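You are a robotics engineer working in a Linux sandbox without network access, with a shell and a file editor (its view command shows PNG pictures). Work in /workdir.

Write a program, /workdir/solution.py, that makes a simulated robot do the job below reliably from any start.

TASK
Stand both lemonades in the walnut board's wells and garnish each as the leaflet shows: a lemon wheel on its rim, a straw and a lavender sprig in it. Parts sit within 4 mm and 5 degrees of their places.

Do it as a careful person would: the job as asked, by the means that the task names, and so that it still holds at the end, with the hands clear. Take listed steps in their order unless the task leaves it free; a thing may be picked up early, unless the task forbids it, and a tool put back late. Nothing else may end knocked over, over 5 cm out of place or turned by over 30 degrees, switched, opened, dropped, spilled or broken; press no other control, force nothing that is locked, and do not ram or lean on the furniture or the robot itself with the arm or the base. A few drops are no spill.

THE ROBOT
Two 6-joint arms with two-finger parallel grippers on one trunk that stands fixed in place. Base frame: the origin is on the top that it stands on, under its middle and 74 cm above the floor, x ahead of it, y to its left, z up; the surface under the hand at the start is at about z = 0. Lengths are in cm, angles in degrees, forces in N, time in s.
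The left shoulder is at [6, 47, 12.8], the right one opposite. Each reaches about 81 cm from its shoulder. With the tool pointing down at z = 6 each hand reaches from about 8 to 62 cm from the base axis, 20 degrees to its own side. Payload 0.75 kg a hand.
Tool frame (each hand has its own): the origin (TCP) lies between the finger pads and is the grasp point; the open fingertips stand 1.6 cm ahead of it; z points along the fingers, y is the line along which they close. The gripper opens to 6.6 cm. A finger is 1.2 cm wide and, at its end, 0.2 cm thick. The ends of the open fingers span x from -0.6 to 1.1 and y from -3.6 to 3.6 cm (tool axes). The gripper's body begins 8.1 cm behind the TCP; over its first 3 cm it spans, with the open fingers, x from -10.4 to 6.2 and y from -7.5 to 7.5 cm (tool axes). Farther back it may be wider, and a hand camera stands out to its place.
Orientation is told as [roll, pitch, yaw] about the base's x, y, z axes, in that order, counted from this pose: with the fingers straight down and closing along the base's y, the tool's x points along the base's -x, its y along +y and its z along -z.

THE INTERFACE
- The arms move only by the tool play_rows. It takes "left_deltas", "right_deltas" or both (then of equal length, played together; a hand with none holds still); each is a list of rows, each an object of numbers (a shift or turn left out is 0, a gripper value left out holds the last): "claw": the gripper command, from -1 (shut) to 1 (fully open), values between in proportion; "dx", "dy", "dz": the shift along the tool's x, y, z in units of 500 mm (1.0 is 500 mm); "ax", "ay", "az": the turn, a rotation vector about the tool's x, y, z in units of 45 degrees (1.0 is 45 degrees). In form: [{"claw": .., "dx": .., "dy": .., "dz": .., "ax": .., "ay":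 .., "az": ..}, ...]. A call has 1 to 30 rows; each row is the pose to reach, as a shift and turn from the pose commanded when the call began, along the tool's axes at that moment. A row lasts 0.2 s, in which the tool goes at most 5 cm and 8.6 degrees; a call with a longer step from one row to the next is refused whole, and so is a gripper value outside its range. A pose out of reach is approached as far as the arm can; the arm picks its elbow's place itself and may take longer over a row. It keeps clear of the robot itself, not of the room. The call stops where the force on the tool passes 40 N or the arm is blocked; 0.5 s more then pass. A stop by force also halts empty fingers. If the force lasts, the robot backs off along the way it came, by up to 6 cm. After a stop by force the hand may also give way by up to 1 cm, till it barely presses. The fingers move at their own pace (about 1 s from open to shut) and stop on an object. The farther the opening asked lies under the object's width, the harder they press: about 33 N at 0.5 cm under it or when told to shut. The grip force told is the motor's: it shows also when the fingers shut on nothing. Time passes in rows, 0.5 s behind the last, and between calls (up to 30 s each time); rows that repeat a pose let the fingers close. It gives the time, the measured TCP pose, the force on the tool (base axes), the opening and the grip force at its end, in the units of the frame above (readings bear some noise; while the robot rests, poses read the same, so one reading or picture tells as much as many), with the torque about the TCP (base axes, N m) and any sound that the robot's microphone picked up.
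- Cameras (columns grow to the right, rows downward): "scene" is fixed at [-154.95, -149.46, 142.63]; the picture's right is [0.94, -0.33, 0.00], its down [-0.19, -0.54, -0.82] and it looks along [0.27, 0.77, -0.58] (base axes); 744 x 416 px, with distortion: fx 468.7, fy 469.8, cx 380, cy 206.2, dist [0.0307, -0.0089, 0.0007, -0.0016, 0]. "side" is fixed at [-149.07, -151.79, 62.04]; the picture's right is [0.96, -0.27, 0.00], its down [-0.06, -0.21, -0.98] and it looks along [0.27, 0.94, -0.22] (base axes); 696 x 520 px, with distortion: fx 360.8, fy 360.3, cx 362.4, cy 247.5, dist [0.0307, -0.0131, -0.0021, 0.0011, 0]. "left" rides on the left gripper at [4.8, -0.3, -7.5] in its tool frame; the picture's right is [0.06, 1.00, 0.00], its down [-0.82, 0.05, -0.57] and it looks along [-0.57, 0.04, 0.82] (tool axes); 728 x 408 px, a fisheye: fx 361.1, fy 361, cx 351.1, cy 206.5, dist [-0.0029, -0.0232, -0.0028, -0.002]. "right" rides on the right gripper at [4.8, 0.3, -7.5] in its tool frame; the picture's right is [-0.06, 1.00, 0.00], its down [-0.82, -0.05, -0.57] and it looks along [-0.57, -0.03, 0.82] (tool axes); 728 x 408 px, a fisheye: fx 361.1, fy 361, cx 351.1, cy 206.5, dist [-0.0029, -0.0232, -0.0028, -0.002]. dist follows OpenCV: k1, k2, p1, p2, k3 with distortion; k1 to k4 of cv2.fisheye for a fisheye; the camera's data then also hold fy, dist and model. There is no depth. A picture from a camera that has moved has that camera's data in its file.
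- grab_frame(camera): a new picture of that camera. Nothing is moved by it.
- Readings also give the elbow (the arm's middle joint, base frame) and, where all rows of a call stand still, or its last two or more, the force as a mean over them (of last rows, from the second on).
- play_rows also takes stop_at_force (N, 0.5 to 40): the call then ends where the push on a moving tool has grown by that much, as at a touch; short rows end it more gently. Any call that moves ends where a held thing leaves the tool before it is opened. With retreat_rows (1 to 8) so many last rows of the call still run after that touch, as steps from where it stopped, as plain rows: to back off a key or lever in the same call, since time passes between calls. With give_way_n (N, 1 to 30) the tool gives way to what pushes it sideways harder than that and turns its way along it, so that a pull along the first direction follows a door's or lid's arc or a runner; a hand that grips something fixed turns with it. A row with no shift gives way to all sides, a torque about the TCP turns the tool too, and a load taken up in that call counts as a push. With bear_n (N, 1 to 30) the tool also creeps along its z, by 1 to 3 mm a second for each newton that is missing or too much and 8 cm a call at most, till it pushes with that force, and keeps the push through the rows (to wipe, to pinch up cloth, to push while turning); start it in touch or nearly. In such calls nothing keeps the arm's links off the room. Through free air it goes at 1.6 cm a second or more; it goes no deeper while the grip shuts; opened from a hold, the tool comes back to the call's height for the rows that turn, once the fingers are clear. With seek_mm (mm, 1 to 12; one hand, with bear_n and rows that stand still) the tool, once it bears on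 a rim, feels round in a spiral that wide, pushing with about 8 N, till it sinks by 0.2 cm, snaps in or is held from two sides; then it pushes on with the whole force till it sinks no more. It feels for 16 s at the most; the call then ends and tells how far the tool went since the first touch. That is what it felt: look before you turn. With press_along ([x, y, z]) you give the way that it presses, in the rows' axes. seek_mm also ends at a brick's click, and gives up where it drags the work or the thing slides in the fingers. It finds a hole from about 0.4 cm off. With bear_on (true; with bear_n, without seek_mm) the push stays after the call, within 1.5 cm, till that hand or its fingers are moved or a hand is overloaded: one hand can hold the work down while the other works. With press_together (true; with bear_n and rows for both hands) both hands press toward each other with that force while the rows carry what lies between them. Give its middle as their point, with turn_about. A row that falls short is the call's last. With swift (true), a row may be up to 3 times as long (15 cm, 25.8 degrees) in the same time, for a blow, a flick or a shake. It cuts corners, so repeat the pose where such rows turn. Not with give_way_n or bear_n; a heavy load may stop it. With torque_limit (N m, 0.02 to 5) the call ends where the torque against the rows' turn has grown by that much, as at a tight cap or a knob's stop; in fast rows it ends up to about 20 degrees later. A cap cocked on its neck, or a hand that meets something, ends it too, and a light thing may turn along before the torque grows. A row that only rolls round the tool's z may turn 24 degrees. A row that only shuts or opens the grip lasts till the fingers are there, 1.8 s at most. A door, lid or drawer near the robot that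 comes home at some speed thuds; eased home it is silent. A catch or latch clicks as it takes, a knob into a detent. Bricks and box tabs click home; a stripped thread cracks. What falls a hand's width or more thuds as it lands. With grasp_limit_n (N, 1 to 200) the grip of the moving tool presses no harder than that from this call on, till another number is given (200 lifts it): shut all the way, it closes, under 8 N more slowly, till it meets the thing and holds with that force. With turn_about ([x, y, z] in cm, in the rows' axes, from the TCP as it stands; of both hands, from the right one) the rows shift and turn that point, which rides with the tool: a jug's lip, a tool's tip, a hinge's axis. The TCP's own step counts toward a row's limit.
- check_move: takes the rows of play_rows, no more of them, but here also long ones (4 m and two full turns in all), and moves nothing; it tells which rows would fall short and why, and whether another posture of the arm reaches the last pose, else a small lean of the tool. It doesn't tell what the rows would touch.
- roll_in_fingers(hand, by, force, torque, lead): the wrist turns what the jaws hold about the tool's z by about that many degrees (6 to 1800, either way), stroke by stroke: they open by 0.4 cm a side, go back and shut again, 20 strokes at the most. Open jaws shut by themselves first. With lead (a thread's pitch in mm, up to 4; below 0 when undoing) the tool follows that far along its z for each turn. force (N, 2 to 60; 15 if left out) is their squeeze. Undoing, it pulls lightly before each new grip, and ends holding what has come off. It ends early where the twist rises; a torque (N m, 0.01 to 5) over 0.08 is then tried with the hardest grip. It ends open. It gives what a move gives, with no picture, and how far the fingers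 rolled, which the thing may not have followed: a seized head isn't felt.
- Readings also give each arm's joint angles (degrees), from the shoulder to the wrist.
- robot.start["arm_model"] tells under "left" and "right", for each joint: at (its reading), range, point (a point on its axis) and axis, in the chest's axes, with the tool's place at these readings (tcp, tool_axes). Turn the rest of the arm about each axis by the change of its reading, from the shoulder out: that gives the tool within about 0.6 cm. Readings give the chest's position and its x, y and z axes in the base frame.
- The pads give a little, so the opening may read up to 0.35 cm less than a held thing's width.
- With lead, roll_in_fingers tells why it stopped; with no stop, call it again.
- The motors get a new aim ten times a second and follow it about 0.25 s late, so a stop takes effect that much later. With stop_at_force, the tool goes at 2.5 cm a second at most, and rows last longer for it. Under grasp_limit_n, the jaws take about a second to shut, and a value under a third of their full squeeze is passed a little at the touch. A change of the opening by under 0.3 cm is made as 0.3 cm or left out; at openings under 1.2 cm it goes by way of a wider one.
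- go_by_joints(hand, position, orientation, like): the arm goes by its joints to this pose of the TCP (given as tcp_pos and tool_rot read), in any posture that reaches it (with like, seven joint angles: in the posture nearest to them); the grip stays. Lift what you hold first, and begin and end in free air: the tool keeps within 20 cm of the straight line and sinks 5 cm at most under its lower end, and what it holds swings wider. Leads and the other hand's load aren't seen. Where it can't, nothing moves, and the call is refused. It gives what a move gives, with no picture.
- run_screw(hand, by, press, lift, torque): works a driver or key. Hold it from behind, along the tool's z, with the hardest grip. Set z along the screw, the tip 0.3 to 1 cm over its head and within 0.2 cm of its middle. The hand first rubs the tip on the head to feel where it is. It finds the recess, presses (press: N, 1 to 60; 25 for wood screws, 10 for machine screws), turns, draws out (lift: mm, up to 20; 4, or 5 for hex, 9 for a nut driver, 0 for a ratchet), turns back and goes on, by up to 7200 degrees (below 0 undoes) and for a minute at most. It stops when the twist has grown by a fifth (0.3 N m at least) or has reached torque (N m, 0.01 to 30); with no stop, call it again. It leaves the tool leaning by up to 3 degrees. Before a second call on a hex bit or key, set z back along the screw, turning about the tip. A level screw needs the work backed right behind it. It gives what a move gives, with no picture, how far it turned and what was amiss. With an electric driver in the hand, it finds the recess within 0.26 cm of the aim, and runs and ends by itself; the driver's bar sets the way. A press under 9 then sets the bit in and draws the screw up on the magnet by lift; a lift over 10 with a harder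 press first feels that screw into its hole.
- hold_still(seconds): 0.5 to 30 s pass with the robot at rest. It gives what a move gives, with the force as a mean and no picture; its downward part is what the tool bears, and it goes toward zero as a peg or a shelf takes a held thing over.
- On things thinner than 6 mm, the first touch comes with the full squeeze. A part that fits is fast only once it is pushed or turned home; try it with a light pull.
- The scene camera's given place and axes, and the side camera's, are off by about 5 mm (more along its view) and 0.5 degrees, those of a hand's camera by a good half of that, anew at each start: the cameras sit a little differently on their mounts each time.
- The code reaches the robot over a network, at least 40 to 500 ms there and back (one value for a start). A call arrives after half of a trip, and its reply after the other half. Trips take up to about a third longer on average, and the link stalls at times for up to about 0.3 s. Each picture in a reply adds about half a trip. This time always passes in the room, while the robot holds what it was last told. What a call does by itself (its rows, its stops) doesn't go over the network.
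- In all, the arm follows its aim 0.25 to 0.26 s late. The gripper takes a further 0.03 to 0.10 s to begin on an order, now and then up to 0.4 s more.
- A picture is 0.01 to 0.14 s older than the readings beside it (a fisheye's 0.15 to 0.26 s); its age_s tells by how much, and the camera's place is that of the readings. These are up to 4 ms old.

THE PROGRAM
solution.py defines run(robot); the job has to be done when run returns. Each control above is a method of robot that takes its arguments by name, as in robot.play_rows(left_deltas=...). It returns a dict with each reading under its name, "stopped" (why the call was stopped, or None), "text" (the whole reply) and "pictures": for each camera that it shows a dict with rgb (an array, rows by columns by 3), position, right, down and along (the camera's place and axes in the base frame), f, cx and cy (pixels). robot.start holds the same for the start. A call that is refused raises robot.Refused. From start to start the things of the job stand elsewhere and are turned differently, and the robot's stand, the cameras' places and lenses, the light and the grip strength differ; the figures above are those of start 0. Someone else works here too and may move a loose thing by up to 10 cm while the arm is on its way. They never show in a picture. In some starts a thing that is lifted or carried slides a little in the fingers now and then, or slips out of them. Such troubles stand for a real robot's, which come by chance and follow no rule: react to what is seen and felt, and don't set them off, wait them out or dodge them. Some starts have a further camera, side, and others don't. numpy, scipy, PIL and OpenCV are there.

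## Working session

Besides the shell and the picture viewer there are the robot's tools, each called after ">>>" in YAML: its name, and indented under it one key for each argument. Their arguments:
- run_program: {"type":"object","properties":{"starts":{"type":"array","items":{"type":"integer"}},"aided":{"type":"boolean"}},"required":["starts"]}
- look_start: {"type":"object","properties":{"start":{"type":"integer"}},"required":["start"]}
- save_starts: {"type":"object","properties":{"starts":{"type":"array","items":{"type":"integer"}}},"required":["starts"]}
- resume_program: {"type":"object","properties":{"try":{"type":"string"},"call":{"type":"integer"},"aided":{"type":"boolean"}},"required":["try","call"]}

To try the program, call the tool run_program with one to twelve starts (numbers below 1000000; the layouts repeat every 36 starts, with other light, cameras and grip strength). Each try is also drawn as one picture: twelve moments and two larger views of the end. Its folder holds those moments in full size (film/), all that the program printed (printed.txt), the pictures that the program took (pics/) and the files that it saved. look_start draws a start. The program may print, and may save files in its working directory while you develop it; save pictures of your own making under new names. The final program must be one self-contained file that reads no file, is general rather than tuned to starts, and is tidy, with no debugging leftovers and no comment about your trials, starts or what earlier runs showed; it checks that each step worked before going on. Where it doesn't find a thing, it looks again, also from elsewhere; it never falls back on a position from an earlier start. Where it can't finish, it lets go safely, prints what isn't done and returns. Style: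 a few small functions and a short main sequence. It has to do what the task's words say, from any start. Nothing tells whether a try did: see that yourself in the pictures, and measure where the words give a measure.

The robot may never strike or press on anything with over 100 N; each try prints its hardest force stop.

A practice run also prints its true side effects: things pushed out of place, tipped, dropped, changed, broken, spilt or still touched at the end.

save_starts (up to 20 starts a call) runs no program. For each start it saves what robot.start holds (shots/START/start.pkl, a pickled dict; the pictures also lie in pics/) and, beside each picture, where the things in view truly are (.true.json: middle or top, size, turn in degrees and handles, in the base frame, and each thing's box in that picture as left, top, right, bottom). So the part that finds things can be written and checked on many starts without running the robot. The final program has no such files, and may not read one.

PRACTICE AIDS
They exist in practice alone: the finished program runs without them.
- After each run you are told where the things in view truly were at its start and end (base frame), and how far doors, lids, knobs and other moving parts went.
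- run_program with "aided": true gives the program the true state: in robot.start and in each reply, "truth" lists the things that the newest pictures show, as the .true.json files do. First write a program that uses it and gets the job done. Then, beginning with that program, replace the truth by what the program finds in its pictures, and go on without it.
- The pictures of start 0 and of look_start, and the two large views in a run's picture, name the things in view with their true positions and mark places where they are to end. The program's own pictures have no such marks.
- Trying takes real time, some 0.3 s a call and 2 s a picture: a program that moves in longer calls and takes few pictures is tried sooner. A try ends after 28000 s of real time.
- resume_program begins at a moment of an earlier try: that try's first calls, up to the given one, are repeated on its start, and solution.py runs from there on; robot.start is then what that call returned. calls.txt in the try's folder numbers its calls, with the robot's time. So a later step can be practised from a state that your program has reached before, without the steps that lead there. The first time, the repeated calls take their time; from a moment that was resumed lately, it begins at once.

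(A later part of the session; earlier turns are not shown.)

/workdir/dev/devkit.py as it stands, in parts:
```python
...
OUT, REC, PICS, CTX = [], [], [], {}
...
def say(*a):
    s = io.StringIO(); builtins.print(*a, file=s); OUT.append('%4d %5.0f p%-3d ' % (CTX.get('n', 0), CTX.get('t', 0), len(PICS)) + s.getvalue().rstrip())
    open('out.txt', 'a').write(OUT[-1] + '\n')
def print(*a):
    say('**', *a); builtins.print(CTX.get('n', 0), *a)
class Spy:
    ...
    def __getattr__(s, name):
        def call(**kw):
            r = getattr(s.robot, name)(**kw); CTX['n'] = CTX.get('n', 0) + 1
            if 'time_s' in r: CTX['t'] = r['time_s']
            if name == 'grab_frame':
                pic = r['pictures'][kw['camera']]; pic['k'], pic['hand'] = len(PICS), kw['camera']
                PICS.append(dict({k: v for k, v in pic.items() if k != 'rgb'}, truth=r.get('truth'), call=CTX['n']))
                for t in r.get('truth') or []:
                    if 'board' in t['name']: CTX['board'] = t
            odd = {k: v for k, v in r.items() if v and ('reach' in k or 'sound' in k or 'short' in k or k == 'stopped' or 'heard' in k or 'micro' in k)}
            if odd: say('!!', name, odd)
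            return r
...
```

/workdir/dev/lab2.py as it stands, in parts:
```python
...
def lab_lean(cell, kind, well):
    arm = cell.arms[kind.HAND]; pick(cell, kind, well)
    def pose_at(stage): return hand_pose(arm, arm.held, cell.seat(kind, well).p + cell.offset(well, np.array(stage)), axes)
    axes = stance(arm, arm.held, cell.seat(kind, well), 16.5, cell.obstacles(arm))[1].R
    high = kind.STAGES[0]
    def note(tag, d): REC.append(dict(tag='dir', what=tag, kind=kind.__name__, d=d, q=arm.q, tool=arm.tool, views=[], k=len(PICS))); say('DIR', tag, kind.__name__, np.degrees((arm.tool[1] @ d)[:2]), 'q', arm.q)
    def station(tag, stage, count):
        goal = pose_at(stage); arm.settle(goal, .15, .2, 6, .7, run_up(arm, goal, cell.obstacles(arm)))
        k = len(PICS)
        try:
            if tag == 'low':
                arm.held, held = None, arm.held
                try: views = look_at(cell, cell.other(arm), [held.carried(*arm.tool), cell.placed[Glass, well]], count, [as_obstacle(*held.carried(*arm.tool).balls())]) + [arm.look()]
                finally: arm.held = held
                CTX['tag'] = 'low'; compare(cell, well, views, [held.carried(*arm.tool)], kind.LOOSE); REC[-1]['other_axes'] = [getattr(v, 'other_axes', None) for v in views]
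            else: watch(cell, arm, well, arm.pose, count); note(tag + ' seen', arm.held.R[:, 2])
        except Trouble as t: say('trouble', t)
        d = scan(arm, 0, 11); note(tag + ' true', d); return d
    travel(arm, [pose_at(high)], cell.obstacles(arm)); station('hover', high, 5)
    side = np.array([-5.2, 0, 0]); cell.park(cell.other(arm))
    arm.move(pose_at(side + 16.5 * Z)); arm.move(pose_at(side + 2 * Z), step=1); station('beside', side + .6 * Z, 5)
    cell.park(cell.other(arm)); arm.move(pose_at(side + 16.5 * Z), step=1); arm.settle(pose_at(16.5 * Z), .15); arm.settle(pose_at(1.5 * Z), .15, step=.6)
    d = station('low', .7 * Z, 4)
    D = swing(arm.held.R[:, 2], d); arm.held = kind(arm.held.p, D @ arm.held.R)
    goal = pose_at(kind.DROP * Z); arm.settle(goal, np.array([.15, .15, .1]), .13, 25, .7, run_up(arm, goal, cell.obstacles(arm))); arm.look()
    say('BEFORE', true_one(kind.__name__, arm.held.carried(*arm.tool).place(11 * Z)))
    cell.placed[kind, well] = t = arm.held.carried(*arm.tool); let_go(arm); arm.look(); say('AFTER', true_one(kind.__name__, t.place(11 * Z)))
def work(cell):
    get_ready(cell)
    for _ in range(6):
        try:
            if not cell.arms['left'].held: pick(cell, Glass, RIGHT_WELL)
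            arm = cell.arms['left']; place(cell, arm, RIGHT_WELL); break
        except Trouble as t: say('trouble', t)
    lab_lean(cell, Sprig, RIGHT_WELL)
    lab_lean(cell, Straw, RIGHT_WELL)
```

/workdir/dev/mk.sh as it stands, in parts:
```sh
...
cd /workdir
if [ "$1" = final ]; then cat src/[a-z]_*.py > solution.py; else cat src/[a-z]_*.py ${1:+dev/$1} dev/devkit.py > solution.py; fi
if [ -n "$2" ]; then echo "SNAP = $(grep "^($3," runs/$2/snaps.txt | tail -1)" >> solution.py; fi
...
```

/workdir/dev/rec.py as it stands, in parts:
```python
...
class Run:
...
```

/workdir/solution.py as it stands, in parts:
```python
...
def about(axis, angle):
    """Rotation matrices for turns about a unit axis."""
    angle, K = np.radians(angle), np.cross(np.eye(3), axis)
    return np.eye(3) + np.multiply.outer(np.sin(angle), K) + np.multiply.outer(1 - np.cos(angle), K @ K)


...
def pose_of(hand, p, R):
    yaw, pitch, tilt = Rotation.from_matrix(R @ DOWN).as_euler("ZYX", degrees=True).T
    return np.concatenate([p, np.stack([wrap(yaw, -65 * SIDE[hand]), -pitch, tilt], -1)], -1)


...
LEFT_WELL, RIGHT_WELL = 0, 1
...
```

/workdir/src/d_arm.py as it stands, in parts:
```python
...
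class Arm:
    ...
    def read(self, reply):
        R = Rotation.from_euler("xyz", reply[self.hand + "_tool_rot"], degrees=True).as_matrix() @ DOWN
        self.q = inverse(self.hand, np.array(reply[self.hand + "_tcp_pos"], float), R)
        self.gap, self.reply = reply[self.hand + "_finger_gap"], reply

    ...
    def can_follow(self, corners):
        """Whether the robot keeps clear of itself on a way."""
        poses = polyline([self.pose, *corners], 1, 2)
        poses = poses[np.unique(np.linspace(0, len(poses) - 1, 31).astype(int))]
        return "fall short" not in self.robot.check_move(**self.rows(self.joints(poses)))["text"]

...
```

>>> run_program:
  starts: [0,3,4,8]
  aided: true

```text
start 0: the program ran to its end; ended at 93 s after 69 calls; force stops 0; side effects: none; picture: runs/024_start0/film.png
truly, at the start (base frame, cm): walnut serving board middle [20.1, -0.5, 0.9], turned -94.0 degrees; slim lemonade glass middle [15.6, 18.7, 7.5], turned -124.0 degrees; slit lemon wheel middle [6.9, -22.1, 3.2], turned -32.0 degrees; copper straw middle [25.2, -22.7, 10.6], turned -79.0 degrees; cut lavender sprig middle [27.7, 19.5, 11.2], turned -91.0 degrees; slim lemonade glass middle [11.2, 33.9, 7.5], turned -74.0 degrees; slit lemon wheel middle [3.9, -26.8, 3.2], turned -32.0 degrees; copper straw middle [26.3, -28.1, 10.6], turned -79.0 degrees; cut lavender sprig middle [35.2, 28.8, 11.2], turned -111.0 degrees; leaflet middle [42.7, -6.6, 13.3], turned -89.0 degrees; white bud vase middle [27.1, 22.0, 3.5], turned -90.0 degrees; bamboo straw holder middle [25.7, -25.4, 2.5], turned -79.0 degrees; white bud vase middle [35.0, 31.4, 3.5], turned -109.0 degrees; steel garnish dish middle [8.2, -26.2, 1.8], turned -122.0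 degrees
truly, at the end (base frame, cm): walnut serving board middle [20.1, -0.5, 0.9], turned -94.0 degrees; slim lemonade glass middle [15.6, 18.7, 7.5], turned -124.0 degrees; slit lemon wheel middle [6.9, -22.1, 3.2], turned -32.0 degrees; copper straw middle [25.2, -22.7, 10.6], turned -79.0 degrees; cut lavender sprig middle [27.7, 19.5, 11.2], turned -91.0 degrees; slim lemonade glass middle [11.2, 33.9, 7.5], turned -74.0 degrees; slit lemon wheel middle [3.9, -26.8, 3.2], turned -32.0 degrees; copper straw middle [26.3, -28.1, 10.6], turned -79.0 degrees; cut lavender sprig middle [35.2, 28.8, 11.2], turned -111.0 degrees; bamboo straw holder middle [25.7, -25.4, 2.5], turned -79.0 degrees; steel garnish dish middle [8.2, -26.2, 1.8], turned -122.0 degrees; leaflet middle [42.7, -6.6, 13.3], turned -89.0 degrees; white bud vase middle [27.1, 22.0, 3.5], turned -90.0 degrees
61 the left arm has no clear way to where it is needed
67 the left arm has no clear way to where it is needed
69 Not done: the right glass is not seen in its place.
69 Not done: the left glass is not seen in its place.
69 Not done: the left lemon wheel is not seen in its place.
69 Not done: the right lemon wheel is not seen in its place.
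69 Not done: the left straw is not seen in its place.
69 Not done: the right straw is not seen in its place.
69 Not done: the right lavender sprig is not seen in its place.
69 Not done: the left lavender sprig is not seen in its place.

start 3: the program ran to its end; ended at 910 s after 541 calls; force stops 0; side effects: none; picture: runs/024_start3/film.png
truly, at the start (base frame, cm): walnut serving board middle [18.0, 4.5, 0.9], turned -93.0 degrees; slim lemonade glass middle [5.2, 10.1, 7.5], turned -68.0 degrees; slit lemon wheel middle [20.1, -21.1, 3.2], turned 9.0 degrees; copper straw middle [33.7, -22.4, 10.6], turned -70.0 degrees; cut lavender sprig middle [29.3, 18.6, 11.2], turned -89.0 degrees; slim lemonade glass middle [7.5, 26.5, 7.5], turned -72.0 degrees; slit lemon wheel middle [21.0, -26.6, 3.2], turned 9.0 degrees; copper straw middle [35.6, -27.7, 10.6], turned -70.0 degrees; cut lavender sprig middle [15.7, 32.7, 11.2], turned -91.0 degrees; leaflet middle [48.0, 12.8, 13.3], turned -103.0 degrees; white bud vase middle [28.6, 21.1, 3.5], turned -88.0 degrees; steel garnish dish middle [23.8, -23.3, 1.8], turned -81.0 degrees; bamboo straw holder middle [34.6, -25.0, 2.5], turned -70.0 degrees; white bud vase middle [14.6, 35.0, 3.5], turned -89.0 degrees
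truly, at the end (base frame, cm): walnut serving board middle [18.0, 4.5, 0.9], turned -93.0 degrees; slim lemonade glass middle [17.8, -1.5, 8.3], turned -64.0 degrees; slit lemon wheel middle [20.1, -21.1, 3.2], turned 9.0 degrees; copper straw middle [33.7, -22.4, 10.6], turned -70.0 degrees; cut lavender sprig middle [29.0, 18.5, 11.2], turned -88.0 degrees; slim lemonade glass middle [7.5, 26.5, 7.5], turned -72.0 degrees; slit lemon wheel middle [21.0, -26.6, 3.2], turned 9.0 degrees; copper straw middle [35.4, -27.6, 10.6], turned -69.0 degrees; cut lavender sprig middle [16.9, -0.6, 13.5], turned -93.0 degrees; white bud vase middle [14.6, 35.0, 3.5], turned -89.0 degrees; steel garnish dish middle [23.8, -23.3, 1.8], turned -81.0 degrees; bamboo straw holder middle [34.6, -25.0, 2.5], turned -70.0 degrees; white bud vase middle [28.6, 21.1, 3.5], turned -88.0 degrees
529 the right arm falls short of its aim
541 Not done: the right glass is not seen in its place.
541 Not done: the left glass is not seen in its place.
541 Not done: the left lemon wheel is not seen in its place.
541 Not done: the right lemon wheel is not seen in its place.
541 Not done: the left straw is not seen in its place.
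541 Not done: the right straw is not seen in its place.
541 Not done: the right lavender sprig is not seen in its place.
541 Not done: the left lavender sprig is not seen in its place.

start 4: the program ran to its end; ended at 88 s after 86 calls; force stops 0; side effects: none; picture: runs/024_start4/film.png
truly, at the start (base frame, cm): walnut serving board middle [16.5, 2.7, 0.9], turned -104.0 degrees; slim lemonade glass middle [13.7, 22.0, 7.5], turned -62.0 degrees; slit lemon wheel middle [10.4, -20.9, 3.2], turned 3.0 degrees; copper straw middle [24.1, -21.2, 10.6], turned -84.0 degrees; cut lavender sprig middle [28.0, 18.3, 11.2], turned -88.0 degrees; slim lemonade glass middle [2.0, 30.1, 7.5], turned -107.0 degrees; slit lemon wheel middle [10.7, -26.5, 3.2], turned 3.0 degrees; copper straw middle [24.7, -26.7, 10.6], turned -84.0 degrees; cut lavender sprig middle [37.5, 23.4, 11.2], turned -56.0 degrees; white bud vase middle [27.2, 20.8, 3.5], turned -87.0 degrees; white bud vase middle [35.3, 24.7, 3.5], turned -54.0 degrees; leaflet middle [44.3, -8.6, 13.3], turned -97.0 degrees; bamboo straw holder middle [24.4, -24.0, 2.5], turned -84.0 degrees; steel garnish dish middle [13.9, -23.6, 1.8], turned -87.0 degrees
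truly, at the end (base frame, cm): walnut serving board middle [16.5, 2.7, 0.9], turned -104.0 degrees; slim lemonade glass middle [13.7, 22.0, 7.5], turned -62.0 degrees; slit lemon wheel middle [10.4, -20.9, 3.2], turned 3.0 degrees; copper straw middle [24.1, -21.2, 10.6], turned -84.0 degrees; cut lavender sprig middle [28.0, 18.3, 11.2], turned -88.0 degrees; slim lemonade glass middle [2.0, 30.1, 7.5], turned -107.0 degrees; slit lemon wheel middle [10.7, -26.5, 3.2], turned 3.0 degrees; copper straw middle [24.7, -26.7, 10.6], turned -84.0 degrees; cut lavender sprig middle [37.5, 23.4, 11.2], turned -56.0 degrees; bamboo straw holder middle [24.4, -24.0, 2.5], turned -84.0 degrees; steel garnish dish middle [13.9, -23.6, 1.8], turned -87.0 degrees; white bud vase middle [27.2, 20.8, 3.5], turned -87.0 degrees; leaflet middle [44.3, -8.6, 13.3], turned -97.0 degrees
77 the left arm has no clear way to where it is needed
84 the left arm has no clear way to where it is needed
86 Not done: the right glass is not seen in its place.
86 Not done: the left glass is not seen in its place.
86 Not done: the left lemon wheel is not seen in its place.
86 Not done: the right lemon wheel is not seen in its place.
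86 Not done: the left straw is not seen in its place.
86 Not done: the right straw is not seen in its place.
86 Not done: the right lavender sprig is not seen in its place.
86 Not done: the left lavender sprig is not seen in its place.

start 8: the program ran to its end; ended at 93 s after 67 calls; force stops 0; side effects: none; picture: runs/024_start8/film.png
truly, at the start (base frame, cm): walnut serving board middle [23.8, 0.3, 0.9], turned -67.0 degrees; slim lemonade glass middle [0.2, 19.8, 7.5], turned -96.0 degrees; slit lemon wheel middle [9.9, -24.8, 3.2], turned -30.0 degrees; copper straw middle [28.0, -19.5, 10.6], turned -118.0 degrees; cut lavender sprig middle [27.7, 19.5, 11.2], turned -91.0 degrees; slim lemonade glass middle [9.9, 24.4, 7.5], turned -85.0 degrees; slit lemon wheel middle [7.1, -29.6, 3.2], turned -30.0 degrees; copper straw middle [25.3, -24.4, 10.6], turned -118.0 degrees; cut lavender sprig middle [15.9, 31.7, 11.2], turned -108.0 degrees; leaflet middle [47.2, 5.1, 13.3], turned -93.0 degrees; bamboo straw holder middle [26.7, -22.0, 2.5], turned -118.0 degrees; white bud vase middle [27.1, 22.0, 3.5], turned -90.0 degrees; steel garnish dish middle [11.4, -28.9, 1.8], turned -120.0 degrees; white bud vase middle [15.5, 34.3, 3.5], turned -106.0 degrees
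truly, at the end (base frame, cm): walnut serving board middle [23.8, 0.3, 0.9], turned -67.0 degrees; slim lemonade glass middle [0.2, 19.8, 7.5], turned -96.0 degrees; slit lemon wheel middle [9.9, -24.8, 3.2], turned -30.0 degrees; copper straw middle [28.0, -19.5, 10.6], turned -118.0 degrees; cut lavender sprig middle [27.7, 19.5, 11.2], turned -91.0 degrees; slim lemonade glass middle [9.9, 24.4, 7.5], turned -85.0 degrees; slit lemon wheel middle [7.1, -29.6, 3.2], turned -30.0 degrees; copper straw middle [25.3, -24.4, 10.6], turned -118.0 degrees; cut lavender sprig middle [15.9, 31.7, 11.2], turned -108.0 degrees; white bud vase middle [15.5, 34.3, 3.5], turned -106.0 degrees; steel garnish dish middle [11.4, -28.9, 1.8], turned -120.0 degrees; bamboo straw holder middle [26.7, -22.0, 2.5], turned -118.0 degrees; white bud vase middle [27.1, 22.0, 3.5], turned -90.0 degrees
63 the left arm has no clear way to where it is needed
67 Not done: the right glass is not seen in its place.
67 Not done: the left glass is not seen in its place.
67 Not done: the left lemon wheel is not seen in its place.
67 Not done: the right lemon wheel is not seen in its place.
67 Not done: the left straw is not seen in its place.
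67 Not done: the right straw is not seen in its place.
67 Not done: the right lavender sprig is not seen in its place.
67 Not done: the left lavender sprig is not seen in its place.
```

```bash
cd /workdir; for s in 0 3 4 8; do echo == $s; grep 'DIR\|SCAN\|trouble\|BEFORE\|AFTER\|\*\*\|!!\|Trace\|Error\|real' runs/024_start$s/out.txt | sed "s/'name.*'tilt'/tilt/; s/SCAN.*sd/  sd/" | grep -v '  sd \[0.0' | cut -c1-170; done
```

```text
== 0
  31    50 p6   !! check_move {'left hand would fall short': 'row 20, 21, 22, 23, 24, 25, 26, 27, 28, 29, 30 (row 20: joint 6 at its end (1 is at the shoulder); short by 
  32    50 p6   !! check_move {'left hand would fall short': 'row 17, 18, 19, 20, 21, 22, 23, 24, 25, 26, 27, 28, 29, 30 (row 17: joint 6 at its end (1 is at the shoulder
  33    50 p6   !! check_move {'left hand would fall short': 'row 23, 24, 25, 26, 27, 28, 29, 30 (row 23: joint 6 at its end (1 is at the shoulder); short by 1.1 cm and 1
  34    50 p6   !! check_move {'left hand would fall short': 'row 30 (row 30: joint 6 at its end (1 is at the shoulder); short by 0.5 cm and 152.0 degrees; another postur
  35    50 p6   !! check_move {'left hand would fall short': 'row 30 (row 30: joint 6 at its end (1 is at the shoulder); short by 0.7 cm and 150.0 degrees; another postur
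  36    50 p6   !! check_move {'left hand would fall short': 'row 30 (row 30: joint 6 at its end (1 is at the shoulder); short by 0.5 cm and 152.0 degrees; another postur
  37    50 p6   !! check_move {'left hand would fall short': "row 25, 26, 27, 28, 29, 30 (row 25: the arm can't take that pose from this posture; short by 0.2 cm and 102.
  38    50 p6   !! check_move {'left hand would fall short': 'row 26, 27, 28, 29, 30 (row 26: joint 6 at its end (1 is at the shoulder); short by 0.1 cm and 90.0 degrees;
  39    50 p6   !! check_move {'left hand would fall short': 'row 24, 25, 26, 27, 28, 29, 30 (row 24: joint 6 at its end (1 is at the shoulder); short by 0.2 cm and 111.0
  40    50 p6   !! check_move {'left hand would fall short': 'row 26, 27, 28, 29, 30 (row 26: joint 6 at its end (1 is at the shoulder); short by 0.8 cm and 103.0 degrees
  41    50 p6   !! check_move {'left hand would fall short': 'row 25, 26, 27, 28, 29, 30 (row 25: joint 6 at its end (1 is at the shoulder); short by 0.6 cm and 102.0 deg
  42    50 p6   !! check_move {'left hand would fall short': 'row 23, 24, 25, 26, 27, 28, 29, 30 (row 23: joint 6 at its end (1 is at the shoulder); short by 0.3 cm and 9
  56    85 p9   !! check_move {'left hand would fall short': 'row 30 (row 30: joint 6 at its end (1 is at the shoulder); short by 0.8 cm and 160.0 degrees; another postur
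  57    85 p9   !! check_move {'left hand would fall short': 'row 30 (row 30: joint 6 at its end (1 is at the shoulder); short by 0.7 cm and 159.0 degrees; another postur
  58    85 p9   !! check_move {'left hand would fall short': 'row 30 (row 30: joint 6 at its end (1 is at the shoulder); short by 0.4 cm and 161.0 degrees; another postur
  59    85 p9   !! check_move {'left hand would fall short': 'row 30 (row 30: joint 6 at its end (1 is at the shoulder); short by 0.9 cm and 163.0 degrees; another postur
  60    85 p9   !! check_move {'left hand would fall short': 'row 30 (row 30: joint 6 at its end (1 is at the shoulder); short by 0.5 cm and 165.0 degrees; another postur
  61    85 p9   !! check_move {'left hand would fall short': 'row 30 (row 30: joint 6 at its end (1 is at the shoulder); short by 0.9 cm and 164.0 degrees; another postur
  61    85 p9   ** the left arm has no clear way to where it is needed
  62    85 p9   !! check_move {'left hand would fall short': 'row 30 (row 30: joint 6 at its end (1 is at the shoulder); short by 1.5 cm and 164.0 degrees; another postur
  63    85 p9   !! check_move {'left hand would fall short': 'row 30 (row 30: joint 6 at its end (1 is at the shoulder); short by 0.7 cm and 159.0 degrees; another postur
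  64    85 p9   !! check_move {'left hand would fall short': 'row 30 (row 30: joint 6 at its end (1 is at the shoulder); short by 0.6 cm and 161.0 degrees; another postur
  65    85 p9   !! check_move {'left hand would fall short': 'row 30 (row 30: joint 6 at its end (1 is at the shoulder); short by 0.8 cm and 165.0 degrees; another postur
  66    85 p9   !! check_move {'left hand would fall short': 'row 30 (row 30: joint 6 at its end (1 is at the shoulder); short by 1.1 cm and 161.0 degrees; another postur
  67    85 p9   !! check_move {'left hand would fall short': 'row 30 (row 30: joint 6 at its end (1 is at the shoulder); short by 0.8 cm and 163.0 degrees; another postur
  67    85 p9   ** the left arm has no clear way to where it is needed
  69    93 p9   ** Not done: the right glass is not seen in its place.
  69    93 p9   ** Not done: the left glass is not seen in its place.
  69    93 p9   ** Not done: the left lemon wheel is not seen in its place.
  69    93 p9   ** Not done: the right lemon wheel is not seen in its place.
  69    93 p9   ** Not done: the left straw is not seen in its place.
  69    93 p9   ** Not done: the right straw is not seen in its place.
  69    93 p9   ** Not done: the right lavender sprig is not seen in its place.
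  69    93 p9   ** Not done: the left lavender sprig is not seen in its place.
  69    93 p9   real 79 s cpu 13
== 3
  33    58 p6   !! check_move {'left hand would fall short': 'row 28, 29, 30 (row 28: joint 6 at its end (1 is at the shoulder); short by 0.1 cm and 42.0 degrees; another
  34    58 p6   !! check_move {'left hand would fall short': 'row 28, 29, 30 (row 28: joint 6 at its end (1 is at the shoulder); short by 0.1 cm and 43.0 degrees; another
  35    58 p6   !! check_move {'left hand would fall short': 'row 24, 25, 26, 27, 28, 29, 30 (row 24: joint 6 at its end (1 is at the shoulder); short by 0.1 cm and 65.0 
  87   166 p17  !! check_move {'right hand would fall short': 'row 24, 25, 26, 27, 28, 29, 30 (row 24: joint 6 at its end (1 is at the shoulder); short by 0.1 cm and 117.
  88   166 p17  !! check_move {'right hand would fall short': 'row 23, 24, 25, 26, 27, 28, 29, 30 (row 23: joint 6 at its end (1 is at the shoulder); short by 0.1 cm and 
  89   166 p17  !! check_move {'right hand would fall short': 'row 23, 24, 25, 26, 27, 28, 29, 30 (row 23: joint 6 at its end (1 is at the shoulder); short by 0.1 cm and 
  90   166 p17  !! check_move {'right hand would fall short': 'row 23, 24, 25, 26, 27, 28, 29, 30 (row 23: joint 6 at its end (1 is at the shoulder); short by 0.1 cm and 
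 259   454 p49  DIR hover seen Sprig [0.72 0.09] q [ 85.13  -2.28  69.38 -14.93  68.78  25.33]
 307   513 p60  DIR hover true Sprig [-0.49  0.39] q [ 85.96  -1.69  68.52 -16.1   69.59  25.63]
 338   580 p66  DIR beside seen Sprig [-0.2   0.42] q [ 81.19 -12.63 112.64 -21.77  36.58  35.73]
 384   634 p77  DIR beside true Sprig [-0.06  0.33] q [ 81.08 -12.71 112.66 -21.35  36.59  35.39]
 464   757 p93  DIR low true Sprig [0.32 0.18] q [ 81.77  -2.48 100.96 -21.02  38.62  35.67]
 467   760 p94  BEFORE {tilt: 0, 'foot_top_z': [2.2, 25.3], 'at': array([16.59, -0.55, 13.8 ])}
 471   767 p95  AFTER {tilt: 0, 'foot_top_z': [2.0, 25.0], 'at': array([16.59, -0.55, 13.5 ])}
 496   812 p100 !! check_move {'right hand would fall short': 'row 30 (row 30: the arm is stretched; short by 0.3 cm and 1.0 degrees; no clear posture reaches the last po
 527   879 p106 DIR hover seen Straw [-0.68 -1.23] q [ 88.74  34.61  13.66 -43.23 111.38  55.49]
 529   883 p106 !! play_rows {'right hand out of reach, approached as far as the arm can': 'row 5 (row 5: the arm is stretched; short by 0.4 cm and 0.0 degrees)'}
 529   883 p106 ** the right arm falls short of its aim
 541   910 p106 ** Not done: the right glass is not seen in its place.
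 541   910 p106 ** Not done: the left glass is not seen in its place.
 541   910 p106 ** Not done: the left lemon wheel is not seen in its place.
 541   910 p106 ** Not done: the right lemon wheel is not seen in its place.
 541   910 p106 ** Not done: the left straw is not seen in its place.
 541   910 p106 ** Not done: the right straw is not seen in its place.
 541   910 p106 ** Not done: the right lavender sprig is not seen in its place.
 541   910 p106 ** Not done: the left lavender sprig is not seen in its place.
 541   910 p106 real 821 s cpu 56
== 4
  19    26 p3   !! check_move {'left hand would fall short': 'row 22, 23, 24, 25, 26, 27, 28, 29, 30 (row 22: joint 6 at its end (1 is at the shoulder); short by 0.9 cm a
  20    26 p3   !! check_move {'left hand would fall short': 'row 20, 21, 22, 23, 24, 25, 26, 27, 28, 29, 30 (row 20: joint 6 at its end (1 is at the shoulder); short by 
  21    26 p3   !! check_move {'left hand would fall short': 'row 21, 22, 23, 24, 25, 26, 27, 28, 29, 30 (row 21: joint 6 at its end (1 is at the shoulder); short by 0.7 
  34    46 p6   !! check_move {'left hand would fall short': 'row 21, 22, 23, 24, 25, 26, 27, 28, 29, 30 (row 21: joint 6 at its end (1 is at the shoulder); short by 0.3 
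  35    46 p6   !! check_move {'left hand would fall short': 'row 19, 20, 21, 22, 23, 24, 25, 26, 27, 28, 29, 30 (row 19: joint 6 at its end (1 is at the shoulder); short
  36    46 p6   !! check_move {'left hand would fall short': 'row 20, 21, 22, 23, 24, 25, 26, 27, 28, 29, 30 (row 20: joint 6 at its end (1 is at the shoulder); short by 
  37    46 p6   !! check_move {'left hand would fall short': 'row 21, 22, 23, 24, 25, 26, 27, 28, 29, 30 (row 21: joint 5 at its end (1 is at the shoulder); short by 0.6 
  38    46 p6   !! check_move {'left hand would fall short': 'row 21, 22, 23, 24, 25, 26, 27, 28, 29, 30 (row 21: joint 6 at its end (1 is at the shoulder); short by 0.2 
  39    46 p6   !! check_move {'left hand would fall short': 'row 20, 21, 22, 23, 24, 25, 26, 27, 28, 29, 30 (row 20: joint 5 at its end (1 is at the shoulder); short by 
  40    46 p6   !! check_move {'left hand would fall short': 'row 20, 21, 22, 23, 24, 25, 26, 27, 28, 29, 30 (row 20: joint 6 at its end (1 is at the shoulder); short by 
  41    46 p6   !! check_move {'left hand would fall short': 'row 21, 22, 23, 24, 25, 26, 27, 28, 29, 30 (row 21: joint 6 at its end (1 is at the shoulder); short by 0.5 
  42    46 p6   !! check_move {'left hand would fall short': 'row 21, 22, 23, 24, 25, 26, 27, 28, 29, 30 (row 21: joint 6 at its end (1 is at the shoulder); short by 0.2 
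  43    46 p6   !! check_move {'left hand would fall short': 'row 20, 21, 22, 23, 24, 25, 26, 27, 28, 29, 30 (row 20: joint 6 at its end (1 is at the shoulder); short by 
  44    46 p6   !! check_move {'left hand would fall short': 'row 18, 19, 20, 21, 22, 23, 24, 25, 26, 27, 28, 29, 30 (row 18: joint 6 at its end (1 is at the shoulder); s
  45    46 p6   !! check_move {'left hand would fall short': 'row 19, 20, 21, 22, 23, 24, 25, 26, 27, 28, 29, 30 (row 19: joint 5 at its end (1 is at the shoulder); short
  46    46 p6   !! check_move {'left hand would fall short': 'row 20, 21, 22, 23, 24, 25, 26, 27, 28, 29, 30 (row 20: joint 5 at its end (1 is at the shoulder); short by 
  47    46 p6   !! check_move {'left hand would fall short': 'row 21, 22, 23, 24, 25, 26, 27, 28, 29, 30 (row 21: joint 5 at its end (1 is at the shoulder); short by 1.7 
  48    46 p6   !! check_move {'left hand would fall short': 'row 19, 20, 21, 22, 23, 24, 25, 26, 27, 28, 29, 30 (row 19: joint 6 at its end (1 is at the shoulder); short
  49    46 p6   !! check_move {'left hand would fall short': 'row 17, 18, 19, 20, 21, 22, 23, 24, 25, 26, 27, 28, 29, 30 (row 17: joint 5 at its end (1 is at the shoulder
  50    46 p6   !! check_move {'left hand would fall short': 'row 19, 20, 21, 22, 23, 24, 25, 26, 27, 28, 29, 30 (row 19: joint 5 at its end (1 is at the shoulder); short
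  56    63 p7   !! check_move {'left hand would fall short': 'row 23, 24, 25, 26, 27, 28, 29, 30 (row 23: joint 5 at its end (1 is at the shoulder); short by 1.3 cm and 3
  57    63 p7   !! check_move {'left hand would fall short': 'row 22, 23, 24, 25, 26, 27, 28, 29, 30 (row 22: joint 6 at its end (1 is at the shoulder); short by 0.4 cm a
  58    63 p7   !! check_move {'left hand would fall short': 'row 26, 27, 28, 29, 30 (row 26: joint 5 at its end (1 is at the shoulder); short by 2.3 cm and 334.0 degrees
  59    63 p7   !! check_move {'left hand would fall short': 'row 27, 28, 29, 30 (row 27: joint 6 at its end (1 is at the shoulder); short by 0.4 cm and 69.0 degrees; ano
  60    63 p7   !! check_move {'left hand would fall short': 'row 26, 27, 28, 29, 30 (row 26: joint 6 at its end (1 is at the shoulder); short by 0.2 cm and 58.0 degrees;
  61    63 p7   !! check_move {'left hand would fall short': 'row 22, 23, 24, 25, 26, 27, 28, 29, 30 (row 22: joint 6 at its end (1 is at the shoulder); short by 0.1 cm a
  71    82 p9   !! check_move {'left hand would fall short': 'row 30 (row 30: joint 6 at its end (1 is at the shoulder); short by 0.9 cm and 183.0 degrees; another postur
  72    82 p9   !! check_move {'left hand would fall short': 'row 30 (row 30: joint 6 at its end (1 is at the shoulder); short by 1.0 cm and 183.0 degrees; another postur
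  73    82 p9   !! check_move {'left hand would fall short': 'row 30 (row 30: joint 6 at its end (1 is at the shoulder); short by 1.0 cm and 183.0 degrees; another postur
  74    82 p9   !! check_move {'left hand would fall short': 'row 30 (row 30: joint 6 at its end (1 is at the shoulder); short by 1.0 cm and 183.0 degrees; another postur
  75    82 p9   !! check_move {'left hand would fall short': 'row 30 (row 30: joint 6 at its end (1 is at the shoulder); short by 1.3 cm and 182.0 degrees; another postur
  76    82 p9   !! check_move {'left hand would fall short': 'row 30 (row 30: joint 6 at its end (1 is at the shoulder); short by 0.9 cm and 186.0 degrees; another postur
  77    82 p9   !! check_move {'left hand would fall short': 'row 30 (row 30: joint 6 at its end (1 is at the shoulder); short by 0.8 cm and 185.0 degrees; another postur
  77    82 p9   ** the left arm has no clear way to where it is needed
  78    82 p9   !! check_move {'left hand would fall short': 'row 30 (row 30: joint 6 at its end (1 is at the shoulder); short by 0.9 cm and 183.0 degrees; another postur
  79    82 p9   !! check_move {'left hand would fall short': 'row 30 (row 30: joint 6 at its end (1 is at the shoulder); short by 1.0 cm and 183.0 degrees; another postur
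  80    82 p9   !! check_move {'left hand would fall short': 'row 30 (row 30: joint 6 at its end (1 is at the shoulder); short by 1.0 cm and 183.0 degrees; another postur
  81    82 p9   !! check_move {'left hand would fall short': 'row 30 (row 30: joint 6 at its end (1 is at the shoulder); short by 1.0 cm and 183.0 degrees; another postur
  82    82 p9   !! check_move {'left hand would fall short': 'row 30 (row 30: joint 6 at its end (1 is at the shoulder); short by 0.9 cm and 185.0 degrees; another postur
  83    82 p9   !! check_move {'left hand would fall short': 'row 30 (row 30: joint 6 at its end (1 is at the shoulder); short by 0.8 cm and 186.0 degrees; another postur
  84    82 p9   !! check_move {'left hand would fall short': 'row 30 (row 30: joint 6 at its end (1 is at the shoulder); short by 0.7 cm and 187.0 degrees; another postur
  84    82 p9   ** the left arm has no clear way to where it is needed
  86    88 p9   ** Not done: the right glass is not seen in its place.
  86    88 p9   ** Not done: the left glass is not seen in its place.
  86    88 p9   ** Not done: the left lemon wheel is not seen in its place.
  86    88 p9   ** Not done: the right lemon wheel is not seen in its place.
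  86    88 p9   ** Not done: the left straw is not seen in its place.
  86    88 p9   ** Not done: the right straw is not seen in its place.
  86    88 p9   ** Not done: the right lavender sprig is not seen in its place.
  86    88 p9   ** Not done: the left lavender sprig is not seen in its place.
  86    88 p9   real 83 s cpu 17
== 8
  19    32 p3   !! check_move {'left hand would fall short': 'row 27, 28, 29, 30 (row 27: joint 6 at its end (1 is at the shoulder); short by 0.1 cm and 48.0 degrees; ano
  20    32 p3   !! check_move {'left hand would fall short': 'row 28, 29, 30 (row 28: joint 6 at its end (1 is at the shoulder); short by 0.1 cm and 45.0 degrees; another
  21    32 p3   !! check_move {'left hand would fall short': 'row 27, 28, 29, 30 (row 27: joint 6 at its end (1 is at the shoulder); short by 0.1 cm and 48.0 degrees; ano
  43    73 p8   !! check_move {'left hand would fall short': 'row 21, 22, 23, 24, 25, 26, 27, 28, 29, 30 (row 21: joint 6 at its end (1 is at the shoulder); short by 0.3 
  44    73 p8   !! check_move {'left hand would fall short': 'row 20, 21, 22, 23, 24, 25, 26, 27, 28, 29, 30 (row 20: joint 6 at its end (1 is at the shoulder); short by 
  45    73 p8   !! check_move {'left hand would fall short': 'row 22, 23, 24, 25, 26, 27, 28, 29, 30 (row 22: joint 6 at its end (1 is at the shoulder); short by 0.3 cm a
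  46    73 p8   !! check_move {'left hand would fall short': 'row 24, 25, 26, 27, 28, 29, 30 (row 24: joint 6 at its end (1 is at the shoulder); short by 0.3 cm and 103.0
  47    73 p8   !! check_move {'left hand would fall short': 'row 24, 25, 26, 27, 28, 29, 30 (row 24: joint 6 at its end (1 is at the shoulder); short by 0.2 cm and 103.0
  48    73 p8   !! check_move {'left hand would fall short': 'row 24, 25, 26, 27, 28, 29, 30 (row 24: joint 6 at its end (1 is at the shoulder); short by 0.2 cm and 96.0 
  49    73 p8   !! check_move {'left hand would fall short': 'row 25, 26, 27, 28, 29, 30 (row 25: joint 6 at its end (1 is at the shoulder); short by 0.5 cm and 108.0 deg
  50    73 p8   !! check_move {'left hand would fall short': 'row 24, 25, 26, 27, 28, 29, 30 (row 24: joint 6 at its end (1 is at the shoulder); short by 0.6 cm and 112.0
  51    73 p8   !! check_move {'left hand would fall short': 'row 24, 25, 26, 27, 28, 29, 30 (row 24: joint 6 at its end (1 is at the shoulder); short by 0.4 cm and 118.0
  52    73 p8   !! check_move {'left hand would fall short': 'row 27, 28, 29, 30 (row 27: joint 6 at its end (1 is at the shoulder); short by 0.2 cm and 92.0 degrees; ano
  53    73 p8   !! check_move {'left hand would fall short': 'row 28, 29, 30 (row 28: joint 6 at its end (1 is at the shoulder); short by 0.2 cm and 89.0 degrees; another
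  54    73 p8   !! check_move {'left hand would fall short': 'row 27, 28, 29, 30 (row 27: joint 6 at its end (1 is at the shoulder); short by 0.3 cm and 95.0 degrees; ano
  55    73 p8   !! check_move {'left hand would fall short': 'row 25, 26, 27, 28, 29, 30 (row 25: joint 6 at its end (1 is at the shoulder); short by 0.2 cm and 114.0 deg
  56    73 p8   !! check_move {'left hand would fall short': 'row 25, 26, 27, 28, 29, 30 (row 25: joint 6 at its end (1 is at the shoulder); short by 0.1 cm and 96.0 degr
  57    73 p8   !! check_move {'left hand would fall short': 'row 25, 26, 27, 28, 29, 30 (row 25: joint 6 at its end (1 is at the shoulder); short by 0.2 cm and 113.0 deg
  58    73 p8   !! check_move {'left hand would fall short': 'row 23, 24, 25, 26, 27, 28, 29, 30 (row 23: joint 6 at its end (1 is at the shoulder); short by 0.2 cm and 1
  59    73 p8   !! check_move {'left hand would fall short': 'row 23, 24, 25, 26, 27, 28, 29, 30 (row 23: joint 6 at its end (1 is at the shoulder); short by 0.2 cm and 1
  60    73 p8   !! check_move {'left hand would fall short': 'row 24, 25, 26, 27, 28, 29, 30 (row 24: joint 6 at its end (1 is at the shoulder); short by 0.1 cm and 134.0
  61    73 p8   !! check_move {'left hand would fall short': 'row 25, 26, 27, 28, 29, 30 (row 25: joint 6 at its end (1 is at the shoulder); short by 0.2 cm and 135.0 deg
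  62    73 p8   !! check_move {'left hand would fall short': 'row 26, 27, 28, 29, 30 (row 26: joint 6 at its end (1 is at the shoulder); short by 0.2 cm and 127.0 degrees
  63    73 p8   !! check_move {'left hand would fall short': 'row 26, 27, 28, 29, 30 (row 26: joint 6 at its end (1 is at the shoulder); short by 0.2 cm and 119.0 degrees
  63    73 p8   ** the left arm has no clear way to where it is needed
  67    93 p8   ** Not done: the right glass is not seen in its place.
  67    93 p8   ** Not done: the left glass is not seen in its place.
  67    93 p8   ** Not done: the left lemon wheel is not seen in its place.
  67    93 p8   ** Not done: the right lemon wheel is not seen in its place.
  67    93 p8   ** Not done: the left straw is not seen in its place.
  67    93 p8   ** Not done: the right straw is not seen in its place.
  67    93 p8   ** Not done: the right lavender sprig is not seen in its place.
  67    93 p8   ** Not done: the left lavender sprig is not seen in its place.
  67    93 p8   real 81 s cpu 16
```

```bash
cd /workdir; sed -i 's/return "fall short" not in self.robot.check_move/return "meet the robot" not in self.robot.check_move/' src/d_arm.py
python3 - <<'E'
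s=open('dev/devkit.py').read()
s=s.replace("if odd: say('!!', name, odd)","if odd and (name != 'check_move' or 'meet the' in r['text']): say('!!', name, str(list(odd.values()))[-110:])")
s=s.replace("say('**', *a); builtins.print(CTX.get('n', 0), *a)","say('**', *a)")
open('dev/devkit.py','w').write(s)
s=open('dev/lab2.py').read()
s=s.replace("high = kind.STAGES[0]","high = kind.STAGES[0] if kind is Sprig else (-1.5, 0, 16.5)").replace("    lab_lean(cell, Sprig, RIGHT_WELL)\n    lab_lean(cell, Straw, RIGHT_WELL)","    lab_lean(cell, Sprig, RIGHT_WELL)\n    lab_lean(cell, Straw, RIGHT_WELL)")
open('dev/lab2.py','w').write(s)
E
cat > dev/t_dirs.py <<'E'
exec(open('/workdir/dev/rec.py').read())
for d in sorted(glob.glob(f'/workdir/runs/{sys.argv[1]}')):
    R=Run(d.split('/')[-1])
    for kind in ('Sprig','Straw'):
        D={r['what']:r for r in R.rec if r['tag']=='dir' and r['kind']==kind}
        if 'low true' not in D: continue
        A=D['low true']['tool'][1];yaw=pose_of('left',np.zeros(3),A)[3];W=about(Z,-yaw)@A
        print(d[-7:],kind,'yaw %.0f'%yaw,'(ahead, left) vs low true:',*[f"{k} {np.degrees(W@(v['d']-D['low true']['d']))[:2]}" for k,v in D.items() if k!='low true'])
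E
python3 dev/t_dirs.py 024_start3; cat src/[a-z]_*.py dev/lab2.py dev/devkit.py > solution.py; python3 -m py_compile solution.py
```

```text
_start3 Sprig yaw -63 (ahead, left) vs low true: hover seen [0.47 0.06] hover true [-0.38 -0.03] beside seen [0.06 0.06] beside true [0.11 0.01]
```

>>> run_program:
  starts: [0,4,8,2]
  aided: true

```text
start 0: the program ran to its end; ended at 1293 s after 761 calls; force stops 0; side effects: none; picture: runs/025_start0/film.png
truly, at the start (base frame, cm): walnut serving board middle [20.1, -0.5, 0.9], turned -94.0 degrees; slim lemonade glass middle [15.6, 18.7, 7.5], turned -124.0 degrees; slit lemon wheel middle [6.9, -22.1, 3.2], turned -32.0 degrees; copper straw middle [25.2, -22.7, 10.6], turned -79.0 degrees; cut lavender sprig middle [27.7, 19.5, 11.2], turned -91.0 degrees; slim lemonade glass middle [11.2, 33.9, 7.5], turned -74.0 degrees; slit lemon wheel middle [3.9, -26.8, 3.2], turned -32.0 degrees; copper straw middle [26.3, -28.1, 10.6], turned -79.0 degrees; cut lavender sprig middle [35.2, 28.8, 11.2], turned -111.0 degrees; leaflet middle [42.7, -6.6, 13.3], turned -89.0 degrees; white bud vase middle [27.1, 22.0, 3.5], turned -90.0 degrees; bamboo straw holder middle [25.7, -25.4, 2.5], turned -79.0 degrees; white bud vase middle [35.0, 31.4, 3.5], turned -109.0 degrees; steel garnish dish middle [8.2, -26.2, 1.8], turned -122.0 degrees
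truly, at the end (base frame, cm): walnut serving board middle [20.1, -0.5, 0.9], turned -94.0 degrees; slim lemonade glass middle [19.9, -6.6, 8.3], turned -113.0 degrees; slit lemon wheel middle [6.9, -22.1, 3.2], turned -32.0 degrees; copper straw middle [25.2, -22.6, 10.6], turned -79.0 degrees; cut lavender sprig middle [19.7, -8.1, 12.9], turned -70.0 degrees; slim lemonade glass middle [11.2, 33.9, 7.5], turned -74.0 degrees; slit lemon wheel middle [3.9, -26.8, 3.2], turned -32.0 degrees; copper straw middle [20.9, -6.1, 12.0], turned -144.0 degrees; cut lavender sprig middle [35.3, 28.8, 11.2], turned -112.0 degrees; bamboo straw holder middle [25.7, -25.4, 2.5], turned -79.0 degrees; white bud vase middle [35.0, 31.4, 3.5], turned -109.0 degrees; white bud vase middle [27.1, 22.0, 3.5], turned -90.0 degrees; steel garnish dish middle [8.2, -26.2, 1.8], turned -122.0 degrees

start 4: the program ran to its end; ended at 275 s after 135 calls; force stops 0; side effects: none; picture: runs/025_start4/film.png
truly, at the start (base frame, cm): walnut serving board middle [16.5, 2.7, 0.9], turned -104.0 degrees; slim lemonade glass middle [13.7, 22.0, 7.5], turned -62.0 degrees; slit lemon wheel middle [10.4, -20.9, 3.2], turned 3.0 degrees; copper straw middle [24.1, -21.2, 10.6], turned -84.0 degrees; cut lavender sprig middle [28.0, 18.3, 11.2], turned -88.0 degrees; slim lemonade glass middle [2.0, 30.1, 7.5], turned -107.0 degrees; slit lemon wheel middle [10.7, -26.5, 3.2], turned 3.0 degrees; copper straw middle [24.7, -26.7, 10.6], turned -84.0 degrees; cut lavender sprig middle [37.5, 23.4, 11.2], turned -56.0 degrees; white bud vase middle [27.2, 20.8, 3.5], turned -87.0 degrees; white bud vase middle [35.3, 24.7, 3.5], turned -54.0 degrees; leaflet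 middle [44.3, -8.6, 13.3], turned -97.0 degrees; bamboo straw holder middle [24.4, -24.0, 2.5], turned -84.0 degrees; steel garnish dish middle [13.9, -23.6, 1.8], turned -87.0 degrees
truly, at the end (base frame, cm): walnut serving board middle [16.5, 2.7, 0.9], turned -104.0 degrees; slim lemonade glass middle [13.7, 22.0, 7.5], turned -62.0 degrees; slit lemon wheel middle [10.4, -20.9, 3.2], turned 3.0 degrees; copper straw middle [24.1, -21.2, 10.6], turned -84.0 degrees; cut lavender sprig middle [28.0, 18.3, 11.2], turned -88.0 degrees; slim lemonade glass middle [2.0, 30.1, 7.5], turned -107.0 degrees; slit lemon wheel middle [10.7, -26.5, 3.2], turned 3.0 degrees; copper straw middle [24.7, -26.7, 10.6], turned -84.0 degrees; cut lavender sprig middle [37.5, 23.4, 11.2], turned -56.0 degrees; bamboo straw holder middle [24.4, -24.0, 2.5], turned -84.0 degrees; steel garnish dish middle [13.9, -23.6, 1.8], turned -87.0 degrees; white bud vase middle [27.2, 20.8, 3.5], turned -87.0 degrees; white bud vase middle [35.3, 24.7, 3.5], turned -54.0 degrees

start 8: the program ran to its end; ended at 1296 s after 751 calls; force stops 0; side effects: none; picture: runs/025_start8/film.png
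truly, at the start (base frame, cm): walnut serving board middle [23.8, 0.3, 0.9], turned -67.0 degrees; slim lemonade glass middle [0.2, 19.8, 7.5], turned -96.0 degrees; slit lemon wheel middle [9.9, -24.8, 3.2], turned -30.0 degrees; copper straw middle [28.0, -19.5, 10.6], turned -118.0 degrees; cut lavender sprig middle [27.7, 19.5, 11.2], turned -91.0 degrees; slim lemonade glass middle [9.9, 24.4, 7.5], turned -85.0 degrees; slit lemon wheel middle [7.1, -29.6, 3.2], turned -30.0 degrees; copper straw middle [25.3, -24.4, 10.6], turned -118.0 degrees; cut lavender sprig middle [15.9, 31.7, 11.2], turned -108.0 degrees; leaflet middle [47.2, 5.1, 13.3], turned -93.0 degrees; bamboo straw holder middle [26.7, -22.0, 2.5], turned -118.0 degrees; white bud vase middle [27.1, 22.0, 3.5], turned -90.0 degrees; steel garnish dish middle [11.4, -28.9, 1.8], turned -120.0 degrees; white bud vase middle [15.5, 34.3, 3.5], turned -106.0 degrees
truly, at the end (base frame, cm): walnut serving board middle [23.8, 0.3, 0.9], turned -67.0 degrees; slim lemonade glass middle [26.2, -5.4, 8.3], turned -29.0 degrees; slit lemon wheel middle [9.9, -24.8, 3.2], turned -30.0 degrees; copper straw middle [28.0, -19.5, 10.6], turned -118.0 degrees; cut lavender sprig middle [26.5, -6.9, 12.9], turned -95.0 degrees; slim lemonade glass middle [9.9, 24.4, 7.5], turned -85.0 degrees; slit lemon wheel middle [7.1, -29.6, 3.2], turned -30.0 degrees; copper straw middle [26.5, -4.3, 12.0], turned -156.0 degrees; cut lavender sprig middle [16.1, 31.8, 11.2], turned -109.0 degrees; white bud vase middle [15.5, 34.3, 3.5], turned -106.0 degrees; steel garnish dish middle [11.4, -28.9, 1.8], turned -120.0 degrees; white bud vase middle [27.1, 22.0, 3.5], turned -90.0 degrees; bamboo straw holder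 middle [26.6, -22.0, 2.5], turned -118.0 degrees

start 2: the program ran to its end; ended at 815 s after 504 calls; force stops 0; side effects: none; picture: runs/025_start2/film.png
truly, at the start (base frame, cm): walnut serving board middle [16.9, -1.2, 0.9], turned -86.0 degrees; slim lemonade glass middle [19.1, 17.2, 7.5], turned -116.0 degrees; slit lemon wheel middle [1.1, -21.5, 3.2], turned -11.0 degrees; copper straw middle [24.9, -24.1, 10.6], turned -126.0 degrees; cut lavender sprig middle [29.7, 17.0, 11.2], turned -103.0 degrees; slim lemonade glass middle [6.0, 29.1, 7.5], turned -68.0 degrees; slit lemon wheel middle [0.0, -27.0, 3.2], turned -11.0 degrees; copper straw middle [21.7, -28.6, 10.6], turned -126.0 degrees; cut lavender sprig middle [24.7, 32.6, 11.2], turned -111.0 degrees; white bud vase middle [29.6, 19.5, 3.5], turned -102.0 degrees; bamboo straw holder middle [23.3, -26.3, 2.5], turned -126.0 degrees; leaflet middle [48.7, 3.1, 13.3], turned -99.0 degrees; white bud vase middle [24.5, 35.1, 3.5], turned -109.0 degrees; steel garnish dish middle [3.9, -24.9, 1.8], turned -101.0 degrees
truly, at the end (base frame, cm): walnut serving board middle [16.9, -1.2, 0.9], turned -86.0 degrees; slim lemonade glass middle [17.2, -7.3, 8.3], turned -144.0 degrees; slit lemon wheel middle [1.1, -21.5, 3.2], turned -11.0 degrees; copper straw middle [24.9, -24.1, 10.6], turned -126.0 degrees; cut lavender sprig middle [17.4, -5.2, 13.3], turned -106.0 degrees; slim lemonade glass middle [6.0, 29.1, 7.5], turned -68.0 degrees; slit lemon wheel middle [0.0, -27.0, 3.2], turned -11.0 degrees; copper straw middle [21.7, -28.6, 10.6], turned -126.0 degrees; cut lavender sprig middle [24.9, 32.6, 11.2], turned -112.0 degrees; white bud vase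 middle [24.5, 35.1, 3.5], turned -109.0 degrees; bamboo straw holder middle [23.3, -26.3, 2.5], turned -126.0 degrees; white bud vase middle [29.6, 19.5, 3.5], turned -102.0 degrees; steel garnish dish middle [3.9, -24.9, 1.8], turned -101.0 degrees
```

```bash
cd /workdir; python3 dev/t_dirs.py '025_*'; for s in 0 2 4 8; do echo == $s; grep 'SCAN\|trouble\|BEFORE\|AFTER\|\*\*\|!!\|Trace\|Error\|real' runs/025_start$s/out.txt | grep -v 'Not done' | sed "s/'name.*'tilt'/tilt/; s/SCAN.*sd/  sd/" | grep -v '  sd \[0.0' | cut -c1-150 | head -14; done
```

```text
_start0 Sprig yaw -64 (ahead, left) vs low true: hover seen [-0.99  0.58] hover true [-1.06  0.13] beside seen [-0.14  0.3 ] beside true [-0.35 -0.07]
_start0 Straw yaw -8 (ahead, left) vs low true: hover seen [-0.13  0.26] hover true [-0.02  0.17] beside seen [0.33 0.03] beside true [-0.21  0.18]
_start2 Sprig yaw -67 (ahead, left) vs low true: hover seen [-0.05 -0.16] hover true [-0.   -0.03] beside seen [ 0.08 -0.04] beside true [0.05 0.01]
_start8 Sprig yaw -67 (ahead, left) vs low true: hover seen [-0.24 -0.16] hover true [-0.22  0.25] beside seen [-0.08  0.18] beside true [-0.07 -0.01]
_start8 Straw yaw 17 (ahead, left) vs low true: hover seen [-0.05  0.17] hover true [0.02 0.08] beside seen [0.12 0.2 ] beside true [0.02 0.02]
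== 0
 487   847 p96  BEFORE {tilt: 0, 'foot_top_z': [2.5, 25.5], 'at': array([18.95, -5.99, 14.  ])}
 491   854 p97  AFTER {tilt: 14, 'foot_top_z': [1.8, 24.5], 'at': array([21.55, -6.79, 13.2 ])}
 753  1278 p153 BEFORE {tilt: 0, 'foot_top_z': [2.2, 22.2], 'at': array([20.75, -6.29, 12.2 ])}
 757  1285 p154 AFTER {tilt: 0, 'foot_top_z': [2.0, 22.0], 'at': array([20.75, -6.29, 12.  ])}
 761  1293 p154 real 1283 s cpu 78
== 2
 128   253 p26  trouble the glass is not where it was
 488   788 p96  BEFORE {tilt: 0, 'foot_top_z': [2.5, 25.5], 'at': array([16.43, -6.97, 14.  ])}
 492   795 p97  AFTER {tilt: 11, 'foot_top_z': [1.9, 24.8], 'at': array([17.42, -5.07, 13.3 ])}
 500   808 p98  !! play_rows ["row 11 (row 11: the arm can't take that pose from this posture; short by 0.4 cm and 1.0 degrees)"]
 500   808 p98  ** the right arm falls short of its aim
 504   815 p98  real 826 s cpu 59
== 4
 127   265 p27  !! play_rows ["row 16 (row 16: the arm can't take that pose from this posture; short by 0.4 cm and 1.0 degrees)"]
 131   270 p28  !! play_rows ["row 1 (row 1: the arm can't take that pose from this posture; short by 1.5 cm and 5.0 degrees)"]
 131   270 p28  ** the left arm falls short of its aim
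 135   275 p28  real 272 s cpu 58
== 8
 291   523 p60    sd [0.15 0.18]
 459   812 p94  BEFORE {tilt: 0, 'foot_top_z': [2.3, 25.3], 'at': array([25.55, -4.46, 13.8 ])}
 463   819 p95  AFTER {tilt: 0, 'foot_top_z': [2.0, 25.0], 'at': array([25.55, -4.46, 13.5 ])}
 743  1280 p151 BEFORE {tilt: 0, 'foot_top_z': [2.0, 22.0], 'at': array([26.95, -4.16, 12.  ])}
 747  1287 p152 AFTER {tilt: 0, 'foot_top_z': [2.0, 22.0], 'at': array([26.95, -4.16, 12.  ])}
 751  1296 p152 real 1260 s cpu 87
```

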